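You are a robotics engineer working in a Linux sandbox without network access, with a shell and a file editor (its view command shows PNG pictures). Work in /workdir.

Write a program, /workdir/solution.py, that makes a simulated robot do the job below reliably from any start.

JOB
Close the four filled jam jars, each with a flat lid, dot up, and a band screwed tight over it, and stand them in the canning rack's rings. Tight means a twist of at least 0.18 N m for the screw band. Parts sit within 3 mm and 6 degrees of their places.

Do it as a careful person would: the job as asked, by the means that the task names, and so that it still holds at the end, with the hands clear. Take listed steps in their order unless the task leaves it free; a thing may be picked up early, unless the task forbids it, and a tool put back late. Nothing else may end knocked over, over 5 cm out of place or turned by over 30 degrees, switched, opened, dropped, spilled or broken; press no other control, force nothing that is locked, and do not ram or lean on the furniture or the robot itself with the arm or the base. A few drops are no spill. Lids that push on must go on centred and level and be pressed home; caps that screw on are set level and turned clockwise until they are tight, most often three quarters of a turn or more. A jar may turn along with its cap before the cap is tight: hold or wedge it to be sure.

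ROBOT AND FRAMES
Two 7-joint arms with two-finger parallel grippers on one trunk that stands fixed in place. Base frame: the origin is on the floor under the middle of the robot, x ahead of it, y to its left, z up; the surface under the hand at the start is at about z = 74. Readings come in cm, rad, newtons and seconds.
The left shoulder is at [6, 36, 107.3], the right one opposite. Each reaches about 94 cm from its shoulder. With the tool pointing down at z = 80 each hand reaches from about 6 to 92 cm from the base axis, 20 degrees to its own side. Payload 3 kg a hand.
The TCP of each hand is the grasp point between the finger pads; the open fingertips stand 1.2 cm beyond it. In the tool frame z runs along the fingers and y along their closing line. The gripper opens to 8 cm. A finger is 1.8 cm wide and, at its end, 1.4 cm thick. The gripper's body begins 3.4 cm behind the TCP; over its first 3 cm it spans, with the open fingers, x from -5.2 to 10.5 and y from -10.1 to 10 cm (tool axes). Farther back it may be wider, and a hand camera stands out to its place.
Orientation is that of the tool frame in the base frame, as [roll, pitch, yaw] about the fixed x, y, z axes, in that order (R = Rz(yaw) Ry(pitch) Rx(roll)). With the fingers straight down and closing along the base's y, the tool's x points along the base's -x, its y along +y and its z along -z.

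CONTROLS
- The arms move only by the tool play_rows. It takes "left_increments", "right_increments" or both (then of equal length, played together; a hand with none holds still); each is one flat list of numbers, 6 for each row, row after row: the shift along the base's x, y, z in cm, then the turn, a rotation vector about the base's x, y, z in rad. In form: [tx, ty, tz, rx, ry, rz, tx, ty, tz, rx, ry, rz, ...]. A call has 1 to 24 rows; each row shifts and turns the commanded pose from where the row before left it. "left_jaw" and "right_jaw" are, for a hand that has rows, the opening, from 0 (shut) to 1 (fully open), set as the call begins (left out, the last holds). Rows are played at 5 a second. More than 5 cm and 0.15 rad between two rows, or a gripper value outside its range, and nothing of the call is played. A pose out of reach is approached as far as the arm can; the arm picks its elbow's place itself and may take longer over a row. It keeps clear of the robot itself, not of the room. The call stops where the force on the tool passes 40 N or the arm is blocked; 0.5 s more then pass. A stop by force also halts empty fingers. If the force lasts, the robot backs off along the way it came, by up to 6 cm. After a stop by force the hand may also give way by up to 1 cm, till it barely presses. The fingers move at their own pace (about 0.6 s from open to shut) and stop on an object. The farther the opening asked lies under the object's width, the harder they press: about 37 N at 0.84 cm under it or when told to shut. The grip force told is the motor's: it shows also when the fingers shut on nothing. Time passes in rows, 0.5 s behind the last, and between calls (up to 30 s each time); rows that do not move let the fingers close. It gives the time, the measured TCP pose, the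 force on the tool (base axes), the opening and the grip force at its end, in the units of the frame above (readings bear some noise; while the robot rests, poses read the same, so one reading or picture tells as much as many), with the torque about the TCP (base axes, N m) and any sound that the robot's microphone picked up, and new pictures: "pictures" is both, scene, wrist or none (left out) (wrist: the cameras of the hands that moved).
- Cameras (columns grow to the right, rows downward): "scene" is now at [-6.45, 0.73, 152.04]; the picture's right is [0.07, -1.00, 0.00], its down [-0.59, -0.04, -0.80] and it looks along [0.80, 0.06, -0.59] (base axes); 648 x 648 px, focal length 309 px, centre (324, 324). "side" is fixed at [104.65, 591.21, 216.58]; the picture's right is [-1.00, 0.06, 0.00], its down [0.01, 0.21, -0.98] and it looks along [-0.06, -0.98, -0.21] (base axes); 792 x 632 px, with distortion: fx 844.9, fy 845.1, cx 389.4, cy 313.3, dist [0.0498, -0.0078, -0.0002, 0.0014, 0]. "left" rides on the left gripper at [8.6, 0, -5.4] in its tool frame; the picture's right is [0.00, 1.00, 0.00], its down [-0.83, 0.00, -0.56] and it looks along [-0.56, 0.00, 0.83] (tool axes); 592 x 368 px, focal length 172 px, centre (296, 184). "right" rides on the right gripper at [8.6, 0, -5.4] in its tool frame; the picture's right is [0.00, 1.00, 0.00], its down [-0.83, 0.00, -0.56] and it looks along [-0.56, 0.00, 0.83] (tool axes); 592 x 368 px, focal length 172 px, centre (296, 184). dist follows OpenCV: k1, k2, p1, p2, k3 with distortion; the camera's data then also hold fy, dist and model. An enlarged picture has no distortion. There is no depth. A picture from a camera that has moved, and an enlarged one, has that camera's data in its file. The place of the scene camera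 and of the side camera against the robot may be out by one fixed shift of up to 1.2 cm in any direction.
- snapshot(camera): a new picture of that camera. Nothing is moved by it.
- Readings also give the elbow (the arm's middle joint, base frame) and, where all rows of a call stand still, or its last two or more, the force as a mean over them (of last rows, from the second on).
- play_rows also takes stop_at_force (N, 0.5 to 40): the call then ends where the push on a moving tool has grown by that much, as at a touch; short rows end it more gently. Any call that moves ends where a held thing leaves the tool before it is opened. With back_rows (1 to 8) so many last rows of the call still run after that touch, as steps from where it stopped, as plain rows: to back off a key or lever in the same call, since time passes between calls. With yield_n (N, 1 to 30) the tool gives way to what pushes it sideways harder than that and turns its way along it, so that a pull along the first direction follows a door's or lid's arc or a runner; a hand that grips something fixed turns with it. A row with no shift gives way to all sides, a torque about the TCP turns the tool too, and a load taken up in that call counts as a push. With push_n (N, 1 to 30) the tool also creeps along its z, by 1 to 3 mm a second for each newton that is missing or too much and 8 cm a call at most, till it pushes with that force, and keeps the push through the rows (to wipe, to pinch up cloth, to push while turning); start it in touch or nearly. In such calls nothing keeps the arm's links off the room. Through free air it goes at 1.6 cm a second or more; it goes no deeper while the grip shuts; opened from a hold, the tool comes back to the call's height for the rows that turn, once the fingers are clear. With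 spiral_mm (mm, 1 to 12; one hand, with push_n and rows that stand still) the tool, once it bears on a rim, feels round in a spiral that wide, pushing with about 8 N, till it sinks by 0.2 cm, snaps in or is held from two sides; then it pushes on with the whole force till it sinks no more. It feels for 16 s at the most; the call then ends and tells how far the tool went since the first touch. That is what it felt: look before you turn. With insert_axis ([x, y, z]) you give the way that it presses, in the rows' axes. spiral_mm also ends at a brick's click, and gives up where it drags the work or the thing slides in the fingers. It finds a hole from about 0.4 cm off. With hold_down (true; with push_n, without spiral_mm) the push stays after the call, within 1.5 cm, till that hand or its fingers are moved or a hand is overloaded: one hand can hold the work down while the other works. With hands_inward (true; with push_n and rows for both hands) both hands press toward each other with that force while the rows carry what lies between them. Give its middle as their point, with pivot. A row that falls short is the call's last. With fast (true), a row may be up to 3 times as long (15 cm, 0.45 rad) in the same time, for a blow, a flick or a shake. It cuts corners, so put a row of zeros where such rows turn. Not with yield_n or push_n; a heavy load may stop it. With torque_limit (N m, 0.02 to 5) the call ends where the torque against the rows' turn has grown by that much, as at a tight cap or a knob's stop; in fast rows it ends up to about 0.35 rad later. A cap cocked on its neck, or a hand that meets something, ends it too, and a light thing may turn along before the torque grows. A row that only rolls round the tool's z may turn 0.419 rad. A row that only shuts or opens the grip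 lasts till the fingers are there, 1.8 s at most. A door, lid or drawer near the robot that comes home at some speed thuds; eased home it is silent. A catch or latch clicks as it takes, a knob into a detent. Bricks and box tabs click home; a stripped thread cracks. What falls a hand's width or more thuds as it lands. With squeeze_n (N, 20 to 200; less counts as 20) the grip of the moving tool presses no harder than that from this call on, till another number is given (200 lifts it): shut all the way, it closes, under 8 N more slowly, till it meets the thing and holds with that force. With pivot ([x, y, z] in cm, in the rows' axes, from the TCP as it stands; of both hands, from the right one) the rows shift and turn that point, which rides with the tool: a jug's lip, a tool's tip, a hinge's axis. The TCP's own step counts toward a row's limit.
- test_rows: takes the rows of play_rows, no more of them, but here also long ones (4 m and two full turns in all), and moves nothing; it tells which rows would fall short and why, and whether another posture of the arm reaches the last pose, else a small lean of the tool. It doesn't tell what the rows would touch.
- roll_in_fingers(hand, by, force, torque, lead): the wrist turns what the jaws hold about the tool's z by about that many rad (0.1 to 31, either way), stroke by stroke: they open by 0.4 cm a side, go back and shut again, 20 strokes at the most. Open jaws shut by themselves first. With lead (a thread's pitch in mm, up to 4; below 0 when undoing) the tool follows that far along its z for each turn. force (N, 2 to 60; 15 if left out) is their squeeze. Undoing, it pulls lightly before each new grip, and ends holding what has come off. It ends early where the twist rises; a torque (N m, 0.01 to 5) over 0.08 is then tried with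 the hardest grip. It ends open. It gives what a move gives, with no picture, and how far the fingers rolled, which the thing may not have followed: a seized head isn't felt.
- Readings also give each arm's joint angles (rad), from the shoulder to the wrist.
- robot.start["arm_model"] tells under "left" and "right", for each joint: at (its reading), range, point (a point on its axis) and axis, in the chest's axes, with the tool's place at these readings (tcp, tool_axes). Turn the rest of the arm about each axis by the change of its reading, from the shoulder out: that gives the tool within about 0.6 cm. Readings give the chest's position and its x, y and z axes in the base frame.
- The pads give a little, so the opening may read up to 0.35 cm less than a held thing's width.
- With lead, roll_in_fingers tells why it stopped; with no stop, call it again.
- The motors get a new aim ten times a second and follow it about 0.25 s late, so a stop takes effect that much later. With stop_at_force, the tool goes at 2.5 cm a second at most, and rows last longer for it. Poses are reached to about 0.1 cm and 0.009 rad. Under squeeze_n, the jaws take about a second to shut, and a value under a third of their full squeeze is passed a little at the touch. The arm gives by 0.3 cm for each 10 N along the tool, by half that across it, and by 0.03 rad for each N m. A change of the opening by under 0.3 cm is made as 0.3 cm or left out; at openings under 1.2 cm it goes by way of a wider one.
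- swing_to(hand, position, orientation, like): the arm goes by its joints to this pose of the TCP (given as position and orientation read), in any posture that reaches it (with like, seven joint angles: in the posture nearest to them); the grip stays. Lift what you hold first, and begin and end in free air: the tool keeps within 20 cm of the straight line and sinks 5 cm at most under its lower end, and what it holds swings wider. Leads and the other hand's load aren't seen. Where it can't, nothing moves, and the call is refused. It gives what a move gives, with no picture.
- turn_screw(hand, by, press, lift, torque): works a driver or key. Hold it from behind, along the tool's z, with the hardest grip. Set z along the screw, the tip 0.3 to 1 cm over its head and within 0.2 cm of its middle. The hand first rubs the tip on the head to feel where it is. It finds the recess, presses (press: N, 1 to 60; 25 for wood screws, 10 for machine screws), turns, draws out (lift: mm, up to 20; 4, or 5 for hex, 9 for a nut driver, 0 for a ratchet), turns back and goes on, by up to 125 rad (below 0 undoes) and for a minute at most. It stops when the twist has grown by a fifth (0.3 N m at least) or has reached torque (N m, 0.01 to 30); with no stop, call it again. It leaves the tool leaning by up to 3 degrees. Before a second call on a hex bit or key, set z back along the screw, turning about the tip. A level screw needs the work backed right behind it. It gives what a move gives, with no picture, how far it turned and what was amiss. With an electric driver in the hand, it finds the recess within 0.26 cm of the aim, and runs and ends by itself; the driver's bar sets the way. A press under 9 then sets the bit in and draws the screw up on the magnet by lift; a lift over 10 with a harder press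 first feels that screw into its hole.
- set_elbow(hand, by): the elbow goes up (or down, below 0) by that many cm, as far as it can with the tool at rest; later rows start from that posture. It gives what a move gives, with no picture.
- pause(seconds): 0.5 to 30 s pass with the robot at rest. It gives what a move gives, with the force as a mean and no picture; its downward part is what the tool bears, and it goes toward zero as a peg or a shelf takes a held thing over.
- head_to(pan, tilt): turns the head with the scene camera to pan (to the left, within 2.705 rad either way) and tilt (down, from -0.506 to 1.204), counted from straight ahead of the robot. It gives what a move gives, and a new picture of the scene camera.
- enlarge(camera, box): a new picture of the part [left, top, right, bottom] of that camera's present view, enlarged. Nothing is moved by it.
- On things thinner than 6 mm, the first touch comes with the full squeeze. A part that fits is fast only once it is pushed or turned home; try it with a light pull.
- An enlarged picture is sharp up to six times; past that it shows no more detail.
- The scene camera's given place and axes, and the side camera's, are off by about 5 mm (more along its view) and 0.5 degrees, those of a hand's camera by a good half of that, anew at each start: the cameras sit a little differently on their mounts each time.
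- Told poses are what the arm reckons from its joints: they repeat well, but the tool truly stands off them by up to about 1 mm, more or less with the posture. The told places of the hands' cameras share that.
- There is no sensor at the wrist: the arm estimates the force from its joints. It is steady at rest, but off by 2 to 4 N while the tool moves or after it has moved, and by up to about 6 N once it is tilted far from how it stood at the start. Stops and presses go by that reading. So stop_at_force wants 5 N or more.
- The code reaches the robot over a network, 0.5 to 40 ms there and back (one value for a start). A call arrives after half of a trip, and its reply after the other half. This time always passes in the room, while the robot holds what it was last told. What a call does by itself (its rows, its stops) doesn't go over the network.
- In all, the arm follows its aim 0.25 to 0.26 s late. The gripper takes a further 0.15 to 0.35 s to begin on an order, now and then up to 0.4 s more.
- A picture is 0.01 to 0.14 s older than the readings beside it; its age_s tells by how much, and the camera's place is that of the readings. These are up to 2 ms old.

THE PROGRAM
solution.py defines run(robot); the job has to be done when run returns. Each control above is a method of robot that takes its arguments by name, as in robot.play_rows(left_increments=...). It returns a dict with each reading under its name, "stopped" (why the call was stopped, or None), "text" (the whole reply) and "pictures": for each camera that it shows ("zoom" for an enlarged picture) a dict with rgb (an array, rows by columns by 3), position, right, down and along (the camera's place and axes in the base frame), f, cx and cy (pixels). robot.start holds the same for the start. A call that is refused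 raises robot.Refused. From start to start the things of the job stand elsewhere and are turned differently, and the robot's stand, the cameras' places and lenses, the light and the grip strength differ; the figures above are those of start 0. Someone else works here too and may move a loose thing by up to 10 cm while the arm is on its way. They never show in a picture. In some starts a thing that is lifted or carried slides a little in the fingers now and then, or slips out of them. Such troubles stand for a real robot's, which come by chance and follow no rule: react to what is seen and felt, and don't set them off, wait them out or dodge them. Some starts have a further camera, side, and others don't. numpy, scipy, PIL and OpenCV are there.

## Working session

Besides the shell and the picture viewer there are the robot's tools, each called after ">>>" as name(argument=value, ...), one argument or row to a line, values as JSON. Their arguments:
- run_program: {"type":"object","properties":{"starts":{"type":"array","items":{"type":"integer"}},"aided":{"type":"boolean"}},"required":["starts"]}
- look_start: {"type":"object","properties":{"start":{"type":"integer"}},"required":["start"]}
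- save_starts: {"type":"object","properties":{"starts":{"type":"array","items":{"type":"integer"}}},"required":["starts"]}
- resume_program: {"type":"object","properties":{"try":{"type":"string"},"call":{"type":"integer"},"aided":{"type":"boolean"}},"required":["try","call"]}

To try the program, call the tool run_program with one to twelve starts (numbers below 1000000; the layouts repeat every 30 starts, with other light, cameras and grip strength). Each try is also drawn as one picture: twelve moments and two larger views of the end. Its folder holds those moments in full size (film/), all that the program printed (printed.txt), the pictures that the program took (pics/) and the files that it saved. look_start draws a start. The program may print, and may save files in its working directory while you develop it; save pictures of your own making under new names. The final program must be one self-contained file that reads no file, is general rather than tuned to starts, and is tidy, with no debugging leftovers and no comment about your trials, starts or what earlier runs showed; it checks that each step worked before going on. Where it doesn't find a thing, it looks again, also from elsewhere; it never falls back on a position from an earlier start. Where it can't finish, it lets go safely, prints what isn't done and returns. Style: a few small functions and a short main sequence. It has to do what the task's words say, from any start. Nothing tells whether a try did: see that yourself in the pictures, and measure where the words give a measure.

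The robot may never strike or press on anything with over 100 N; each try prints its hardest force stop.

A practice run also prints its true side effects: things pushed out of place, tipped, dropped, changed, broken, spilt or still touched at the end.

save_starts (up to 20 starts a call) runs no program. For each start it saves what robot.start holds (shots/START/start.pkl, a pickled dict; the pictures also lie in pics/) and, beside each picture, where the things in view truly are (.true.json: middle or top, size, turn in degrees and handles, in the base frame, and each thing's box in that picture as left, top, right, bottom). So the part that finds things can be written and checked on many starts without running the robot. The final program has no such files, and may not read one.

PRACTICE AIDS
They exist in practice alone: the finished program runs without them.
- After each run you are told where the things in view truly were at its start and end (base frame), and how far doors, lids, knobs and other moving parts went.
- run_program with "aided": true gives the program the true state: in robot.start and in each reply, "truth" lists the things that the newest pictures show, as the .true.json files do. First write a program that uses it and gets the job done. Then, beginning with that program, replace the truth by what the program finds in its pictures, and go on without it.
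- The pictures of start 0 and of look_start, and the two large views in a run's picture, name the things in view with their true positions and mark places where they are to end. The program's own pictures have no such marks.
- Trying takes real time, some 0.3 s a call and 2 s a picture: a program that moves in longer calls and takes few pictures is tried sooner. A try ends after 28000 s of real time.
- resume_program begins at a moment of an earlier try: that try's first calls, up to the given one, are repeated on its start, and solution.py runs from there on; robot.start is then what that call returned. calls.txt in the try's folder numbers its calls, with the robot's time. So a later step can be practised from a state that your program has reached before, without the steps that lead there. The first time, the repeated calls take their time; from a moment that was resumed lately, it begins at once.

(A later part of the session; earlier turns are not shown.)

View /workdir/v/a.png

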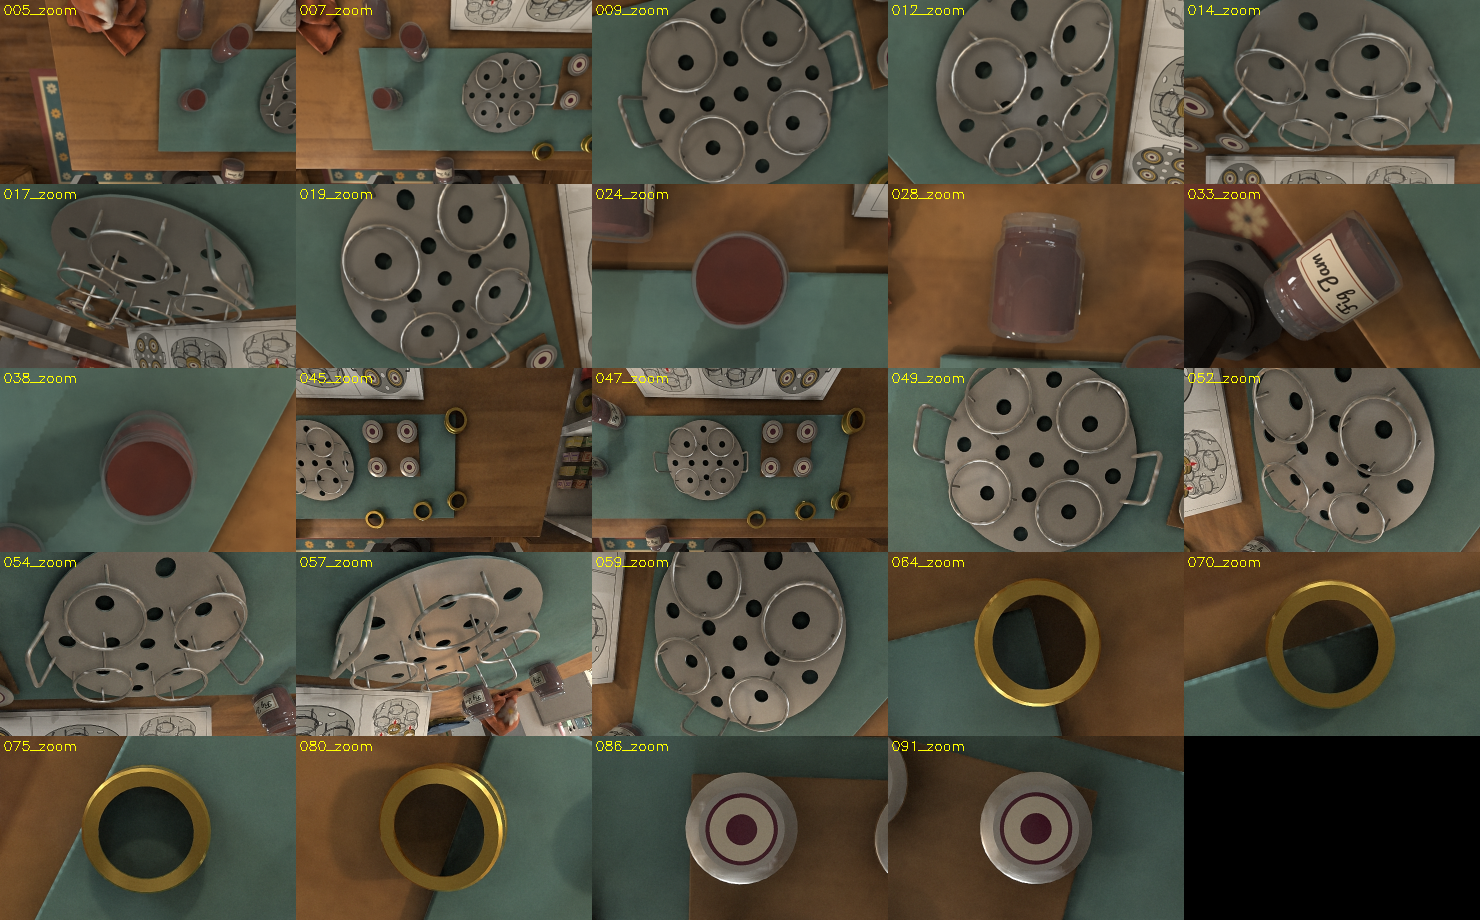

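```bash
cd /workdir && ls && cat exp/lib.py && cat exp/c1.py
```

```text
exp
grid.py
handgrid.py
mont.py
pics
runs
shots
show_truth.py
solution.py
start0
v
import numpy as np, cv2, pickle, json
from scipy.spatial.transform import Rotation as Rot
np.set_printoptions(precision=3,suppress=True,linewidth=200)
DOWN=np.diag([-1.,1,-1])
def rz(a): return Rot.from_rotvec([0,0,a]).as_matrix()
def ry(a): return Rot.from_rotvec([0,a,0]).as_matrix()
def ori(yaw=0,lean=0): # lean>0: camera side goes up
    return rz(np.radians(yaw))@DOWN@ry(np.radians(lean))
class W:
    def __init__(s,robot):
        s.r=robot; s.st=dict(robot.start); s.truth=robot.start.get('truth')
    def call(s,name,**k):
        r=getattr(s.r,name)(**k)
        s.st.update({a:b for a,b in r.items() if a!='pictures'}); s.last=r
        if r.get('truth'): s.truth=r['truth']
        if r.get('stopped'): print('  STOP',name,r['stopped'])
        return r
    def pos(s,h): return np.array(s.st[h+'_position'])
    def R(s,h): return Rot.from_euler('xyz',s.st[h+'_orientation']).as_matrix()
    def go(s,h,p=None,R=None,jaw=None,step=4,turn=0.14,n=None,tail=0,**k):
        d=np.zeros(3) if p is None else np.array(p,float)-s.pos(h)
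        w=np.zeros(3) if R is None else Rot.from_matrix(R@s.R(h).T).as_rotvec()
        return s.by(h,d,w,jaw,step,turn,n,tail,**k)
    def by(s,h,d,w=(0,0,0),jaw=None,step=4,turn=0.14,n=None,tail=0,**k):
        d=np.array(d,float);w=np.array(w,float)
        n=n or max(1,int(np.ceil(max(np.linalg.norm(d)/step,np.linalg.norm(w)/turn))))
        rows=[np.r_[d,w]/n]*n+[np.zeros(6)]*tail
        for i in range(0,len(rows),24):
            a={h+'_increments':[float(x) for x in np.ravel(rows[i:i+24])]}
            if jaw is not None: a[h+'_jaw']=jaw
            r=s.call('play_rows',**a,**k)
            if r['stopped']: break
        return r
    def show(s,h,tag=''):
        t=s.st
        print(tag,h,'t',t['time'],'p',t[h+'_position'],'o',t[h+'_orientation'],'F',t[h+'_contact_force'],'T',t[h+'_ft_torque'],'w',t[h+'_width'],'g',t[h+'_gripper_force'])
    def extra(s):
        keys=('time','left_','right_','chest','head pan')
        print('   |',' / '.join(l for l in s.last['text'].split('\n') if not l.startswith(keys)))
    def things(s,name): return [t for t in s.truth if name in t['name']]
    def near(s,p,r=6):
        print('   truth:','; '.join(f"{t['name']} {t['centre']} y{t['yaw']} t{t['tilt']} z{t['foot_top_z']}" for t in s.truth if np.linalg.norm(np.array(t['centre'][:2])-np.array(p[:2]))<r))
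    def zoom(s,cam,P,rad):
        if cam=='scene': c=s.r.start['pictures']['scene']
        else:
            R=s.R(cam); c=dict(position=s.pos(cam)+R@[8.6,0,-5.4],right=R@[0,1,0],down=R@[-.827,0,-.5624],along=R@[-.5624,0,.827],f=171.5,cx=296,cy=184)
        d=np.array(P)-c['position']; z=d@c['along']; u=c['cx']+c['f']*(d@c['right'])/z; v=c['cy']+c['f']*(d@c['down'])/z; h=c['f']*rad/z
        Wd,Hd=(648,648) if cam=='scene' else (592,368)
        box=[int(max(0,u-h)),int(max(0,v-h)),int(min(Wd,u+h)),int(min(Hd,v+h))]
        return s.call('enlarge',camera=cam,box=box)['pictures']['zoom']
    def cam_at(s,h,C,R,**k):
        p=np.array(C,float)-R@[8.6,0,-5.4]
        s.go(h,p,R,tail=1,**k)
SH={'left':np.array([6,36,107.3]),'right':np.array([6,-36,107.3])}
def rotv(v): return Rot.from_rotvec(v).as_matrix()
def compose(a): return rotv([a[0],a[1],0])@rz(a[2])@DOWN
def angles(h,p,R):
    z=R[:,2]; k=np.cross([0,0,-1],z); s=np.linalg.norm(k); k=k/max(s,1e-9)*np.arctan2(s,-z[2])
    M=rotv(-k)@R@DOWN; yaw=np.arctan2(M[1,0],M[0,0]); d=p-SH[h]
    mid=np.arctan2(d[1],d[0])+(-.785 if h=='left' else .785)
    return np.array([k[0],k[1],mid+(yaw-mid+np.pi)%(2*np.pi)-np.pi])
def mv(w,h,p,R,**k):
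    p0,R0=w.pos(h),w.R(h); a0=angles(h,p0,R0); a1=angles(h,p,R)
    n=int(max(np.linalg.norm(p-p0)/4.5,(np.linalg.norm((a1-a0)[:2])+abs(a1-a0)[2])/.145))+1
    Rs=[compose(a0+(a1-a0)*i/n) for i in range(n+1)]
    rows=[np.r_[(p-p0)/n,Rot.from_matrix(Rs[i+1]@Rs[i].T).as_rotvec()] for i in range(n)]+[np.zeros(6)]
    for i in range(0,len(rows),24): r=w.call('play_rows',**{h+'_increments':np.ravel(rows[i:i+24]).tolist()},**k)
    e=np.linalg.norm(w.pos(h)-p); er=np.linalg.norm(Rot.from_matrix(R@w.R(h).T).as_rotvec())
    if e>.3 or er>.02: print('MISS',h,p,a1,e,er,w.st[h+'_joint angles']); w.extra()
def run(robot):
    w=W(robot); L,Rr='left','right'; rng=np.random.default_rng(int(abs(w.pos(L)[0])*100))
    T=list(w.truth); get=lambda n:[t for t in T if n in t['name']]
    rack=np.array(get('rack')[0]['centre'])-[0,0,1.7]; k=[0]
    def tag(*a): print('PIC',json.dumps(a))
    for h,s in ((L,1),(Rr,-1)):
        o=Rr if h==L else L
        R=ori(180,20)
        if h==L: mv(w,Rr,np.array([50,-40,102.]),ori(0))
        for y in (36,12):
            mv(w,h,np.array([73,s*y,110])-R@[8.6,0,-5.4],R); w.call('enlarge',camera=h,box=[96,0,496,248]); tag('survey',h)
        d=rack-SH[h]; az=np.arctan2(d[1],d[0])
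        for la,lean,roll,dist in ((0,.5,2.9,20),(0,.5,1.3,20),(0,.5,-.3,20),(-.7*s,.75,.3,16),(.5*s,.3,1.5,16)):
            a=az+la; R=compose([np.sin(a)*lean,-np.cos(a)*lean,az-s*roll]); mv(w,h,rack-R[:,2]*dist,R); w.zoom(h,rack,9.5); tag('rack',h)
        for t in (get('jam jar') if h==L else get('band')+get('jar lid')[:2]):
            c=np.array(t['centre']); d=c-SH[h]; az=np.degrees(np.arctan2(d[1],d[0])); far=np.hypot(*d[:2])
            if far>90: continue
            if far>76: R=ori(az+180+rng.uniform(-15,15),rng.uniform(22,35))
            else: R=ori(az-s*rng.uniform(-90,190),rng.uniform(-5,20))
            p=c-R[:,2]*(11 if h==L else 9)+np.r_[rng.normal(0,.4,2),0]
            mv(w,h,w.pos(h)*[1,1,0]+[0,0,max(w.pos(h)[2],92)],w.R(h)); mv(w,h,p*[1,1,0]+[0,0,92],R); mv(w,h,p,R)
            w.zoom(h,c,5.5 if h==L else 4); tag(t['name'],h,t['centre'])
        mv(w,h,w.pos(h)+[0,0,8],w.R(h)); mv(w,h,np.array([50,s*40,102.]),ori(-90*s))
    r=robot.test_rows(right_increments=[10,0,0,0,0,0, 40,0,0,0,0,0, -40,0,0,0,0,0]); print(r)
    r=robot.test_rows(right_increments=[10,0,0,0,0,0, 0,0,0,0,0,3.0]); print(r)
    r=robot.test_rows(right_increments=[10,0,0,0,0,0]); print(r)
```

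```bash
cd /workdir && cat exp/vis0.py && cat exp/g2.py && cat show_truth.py && cat grid.py && ls runs exp
```

```text
import json,glob,cv2,numpy as np
from scipy.spatial.transform import Rotation as Rot
from scipy.optimize import least_squares
np.set_printoptions(precision=3,suppress=True,linewidth=200)
def loadpic(f):
    c={k:(np.array(v) if isinstance(v,list) else v) for k,v in json.load(open(f[:-3]+'json')).items()}; c['rgb']=cv2.imread(f)[...,::-1].copy(); return c
def proj(c,P,m=np.zeros(6)):
    A=np.array([c['right'],c['down'],c['along']]).T
    q=(P-c['position']-A@m[:3])@(A@Rot.from_rotvec(m[3:]).as_matrix())
    return q[...,:2]/q[...,2:]*c['f']+[c['cx'],c['cy']]
def ortho(c,ctr,half,res,m=np.zeros(6)):
    g=np.arange(-half,half,res); X,Y=np.meshgrid(g,g,indexing='ij')
    uv=proj(c,np.stack([ctr[0]+X,ctr[1]+Y,0*X+ctr[2]],-1),m).astype(np.float32)-.5
    return cv2.remap(c['rgb'],uv[...,0],uv[...,1],cv2.INTER_LINEAR)
def circle(c,r,n=48,axis=(0,0,1)):
    a=np.linspace(0,2*np.pi,n,endpoint=False); axis=np.array(axis,float); axis/=np.linalg.norm(axis)
    u=np.cross([0,1,0],axis); u/=np.linalg.norm(u); v=np.cross(axis,u)
    return np.array(c)+r*(np.outer(np.cos(a),u)+np.outer(np.sin(a),v))
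def edges(img,uv,w,sign=None):
    t=np.roll(uv,-1,0)-np.roll(uv,1,0); n=np.c_[t[:,1],-t[:,0]]; n/=np.linalg.norm(n,axis=1)[:,None]
    if ((uv-uv.mean(0))*n).sum()<0: n=-n
    s=np.arange(-w,w+.01,.25); q=(uv[:,None]+s[None,:,None]*n[:,None]-.5).astype(np.float32)
    p=cv2.remap(img,q[...,0],q[...,1],cv2.INTER_CUBIC,borderMode=cv2.BORDER_REPLICATE)
    g=np.gradient(p,axis=1); g=sign*g if sign else np.linalg.norm(g.reshape(len(uv),len(s),-1),axis=2)
    g=cv2.GaussianBlur(g,(9,1),2)
    k=g.argmax(1); ok=(k>1)&(k<len(s)-2)&(uv[:,0]>3)&(uv[:,1]>3)&(uv[:,0]<img.shape[1]-3)&(uv[:,1]<img.shape[0]-3); k=k.clip(1,len(s)-2); i=np.arange(len(uv))
    a,b,c=g[i,k-1],g[i,k],g[i,k+1]; d=s[k]+.125*(a-c)/(a-2*b+c-1e-9)
    return uv+d[:,None]*n,n,ok*b.clip(0)
def ba(V,model,x0,feats,ws,sel=None,fixed=()):
    x=np.array(x0,float); free=[i for i in range(len(x)) if i not in fixed]
    for w in ws:
        obs=[]
        for c in V:
            for k,P in enumerate(model(x[6:])):
                f,sg=feats[k if k<len(feats) else -1]
                e,n,s=edges(cv2.GaussianBlur(f(c['rgb'].astype(np.float32)),(0,0),.7),proj(c,P,x[:6]),w,sg)
                wt=(s>0.3*np.percentile(s,80))*1.0
                if sel: wt=wt*sel(c,k,P)
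                obs.append((e,n,wt))
        def res(y):
            z=x.copy(); z[free]=y; M=model(z[6:]); out=[]; i=0
            for c in V:
                for P in M:
                    e,n,wt=obs[i]; i+=1; out.append(((proj(c,P,z[:6])-e)*n).sum(1)*wt)
            return np.concatenate(out)
        r=least_squares(res,x[free],loss='soft_l1',f_scale=max(.3,w/10),x_scale='jac'); x[free]=r.x
    e=r.fun.reshape(len(V),-1); print('med res',[round(float(np.median(np.abs(a[a!=0]))),2) for a in e])
    return x
exec(open('exp/vis0.py').read())
fs=sorted(glob.glob('runs/012_start26/pics/*zoom.png')); V=[loadpic(f) for f in fs]
def rack(p):
    x,y,z,a,r,d1,d2,d3=p
    H=[(0,0)]+[(s*d,0) for s in(-1,1) for d in(d1,d2)]+[(0,s*d) for s in(-1,1) for d in(d1,d2)]+[(s*d3,t*d3) for s in(-1,1) for t in(-1,1)]
    return [circle([x+u*np.cos(a)-v*np.sin(a),y+u*np.sin(a)+v*np.cos(a),z],r,16) for u,v in H]
lum=lambda i:i.mean(2); G=lambda i:i[...,1].copy()
mL=ba(V[:11],rack,[0]*6+[75.3,2,75.05,0,.75,3.67,7.95,4.49],[(lum,1)],(8,6,4,3,2)); print('rack',mL)
def lid(p): return [circle(p[:3],p[3]),circle(p[:3],p[4]),circle(p[:3],p[5])]
x=ba(V[19:27],lambda p:lid(np.r_[p,1.46,1.66])[:1],[0]*6+[74.3,-22.5,76.85,.65],[(G,1)],(30,20,10,5),fixed=(2,3,4,5)); print(x)
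mR=ba(V[19:27],lid,np.r_[x,1.46,1.66],[(G,1),(G,-1),(G,1)],(10,6,4,3)); print('lid',mR)
np.save('exp/mounts26.npy',[mL[:6],mR[:6]])
# radial profiles
def prof(c,ctr,m,rs):
    return np.array([np.median(cv2.remap(c['rgb'],*(proj(c,circle(ctr,r,90),m)-.5).astype(np.float32).T[:,None],cv2.INTER_LINEAR)[0],0) for r in rs])
for nm,c,ctr,m in (('jar',V[17],[61.2,24,81],mL),('band',V[33],[61.4,-21.3,76.2],mR)):
    pass
ims=[]
for c,ctr,m in ((V[11],[61.2,24,81.0],mL),(V[33],[61.4,-21.3,76.2],mR),(V[25],mR[6:9],mR)):
    o=ortho(c,ctr,3,.012,m[:6])
    for r in (1,1.5,2,2.5): cv2.ellipse(o,(250,250),(int(r/.012),)*2,0,0,25,(0,255,255)); cv2.ellipse(o,(250,250),(int(r/.012),)*2,0,180,205,(0,255,255))
    ims.append(o)
# side views in the plane through the axis
def side(c,ctr,m,hs):
    d=c['position']-ctr; u=np.cross([0,0,1],d); u/=np.linalg.norm(u)
    Z,U=np.meshgrid(np.arange(hs,-hs,-hs/250)[:500],np.arange(-hs,hs,hs/250)[:500],indexing='ij')
    uv=(proj(c,ctr+U[...,None]*u+Z[...,None]*[0,0,1.],m[:6])-.5).astype(np.float32)
    o=cv2.remap(c['rgb'],uv[...,0],uv[...,1],cv2.INTER_LINEAR)
    for z in np.arange(np.ceil(ctr[2]-hs),ctr[2]+hs): y=int((ctr[2]+hs-z)/hs*250); cv2.line(o,(0,y),(30,y),(0,255,255)); cv2.putText(o,str(int(z)),(32,y+4),0,.4,(0,255,255))
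    for r in (-2.5,-2,2,2.5): x=int((hs+r)/hs*250); cv2.line(o,(x,0),(x,20),(0,255,255))
    return o
s=[side(V[14],np.array([61.2,24,78.2]),mL,4.5),side(V[29],np.array([61.4,-21.3,75.5]),mR,3.2),side(V[21],mR[6:9],mR,3.2)]
cv2.imwrite('v/a.png',np.vstack([np.hstack(ims),np.hstack(s)])[...,::-1])
import json,pickle,glob
for s in range(30):
    T={}
    for f in sorted(glob.glob(f'shots/{s}/pics/*.true.json')):
        for t in json.load(open(f))['things']:
            T[(t['name'],tuple(t['centre']))]=t
    st=pickle.load(open(f'shots/{s}/start.pkl','rb'))
    print('---',s,'L',st['left_position'],st['left_orientation'],'R',st['right_position'],st['head pan, tilt'],st['chest position'], 'f',[p['f'] for p in st['pictures'].values()])
    by={}
    for (n,c),t in T.items(): by.setdefault(n,[]).append(t)
    for n in sorted(by):
        print('  ',n,by[n][0]['size'],' '.join(f"{t['centre']}y{t['yaw']:.0f}"+(f" TILT{t['tilt']}" if t['tilt'] else '') for t in by[n]))
import sys,cv2,numpy as np
# grid.py out cols scale files...
out,cols,sc=sys.argv[1],int(sys.argv[2]),float(sys.argv[3])
ims=[]
for f in sys.argv[4:]:
    im=cv2.imread(f); im=cv2.resize(im,None,fx=sc,fy=sc,interpolation=cv2.INTER_AREA)
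    cv2.putText(im,f.split('/')[-1][:-4],(3,14),0,0.45,(0,255,255),1); ims.append(im)
h=max(i.shape[0] for i in ims); w=max(i.shape[1] for i in ims)
G=np.zeros((h*((len(ims)+cols-1)//cols),w*cols,3),np.uint8)
for k,i in enumerate(ims): G[k//cols*h:k//cols*h+i.shape[0],k%cols*w:k%cols*w+i.shape[1]]=i
cv2.imwrite(out,G)
exp:
c1.py
e1.py
e2.py
e3.py
e4.py
e5.py
e6.py
e7.py
e8.py
g1.py
g2.py
lib.py
mounts26.npy
vis0.py

runs:
003_start10
004_start0
005_start26
006_start26
007_start26
008_start26
009_start26
010_start26
011_start26
012_start26
013_start40
013_start57
```

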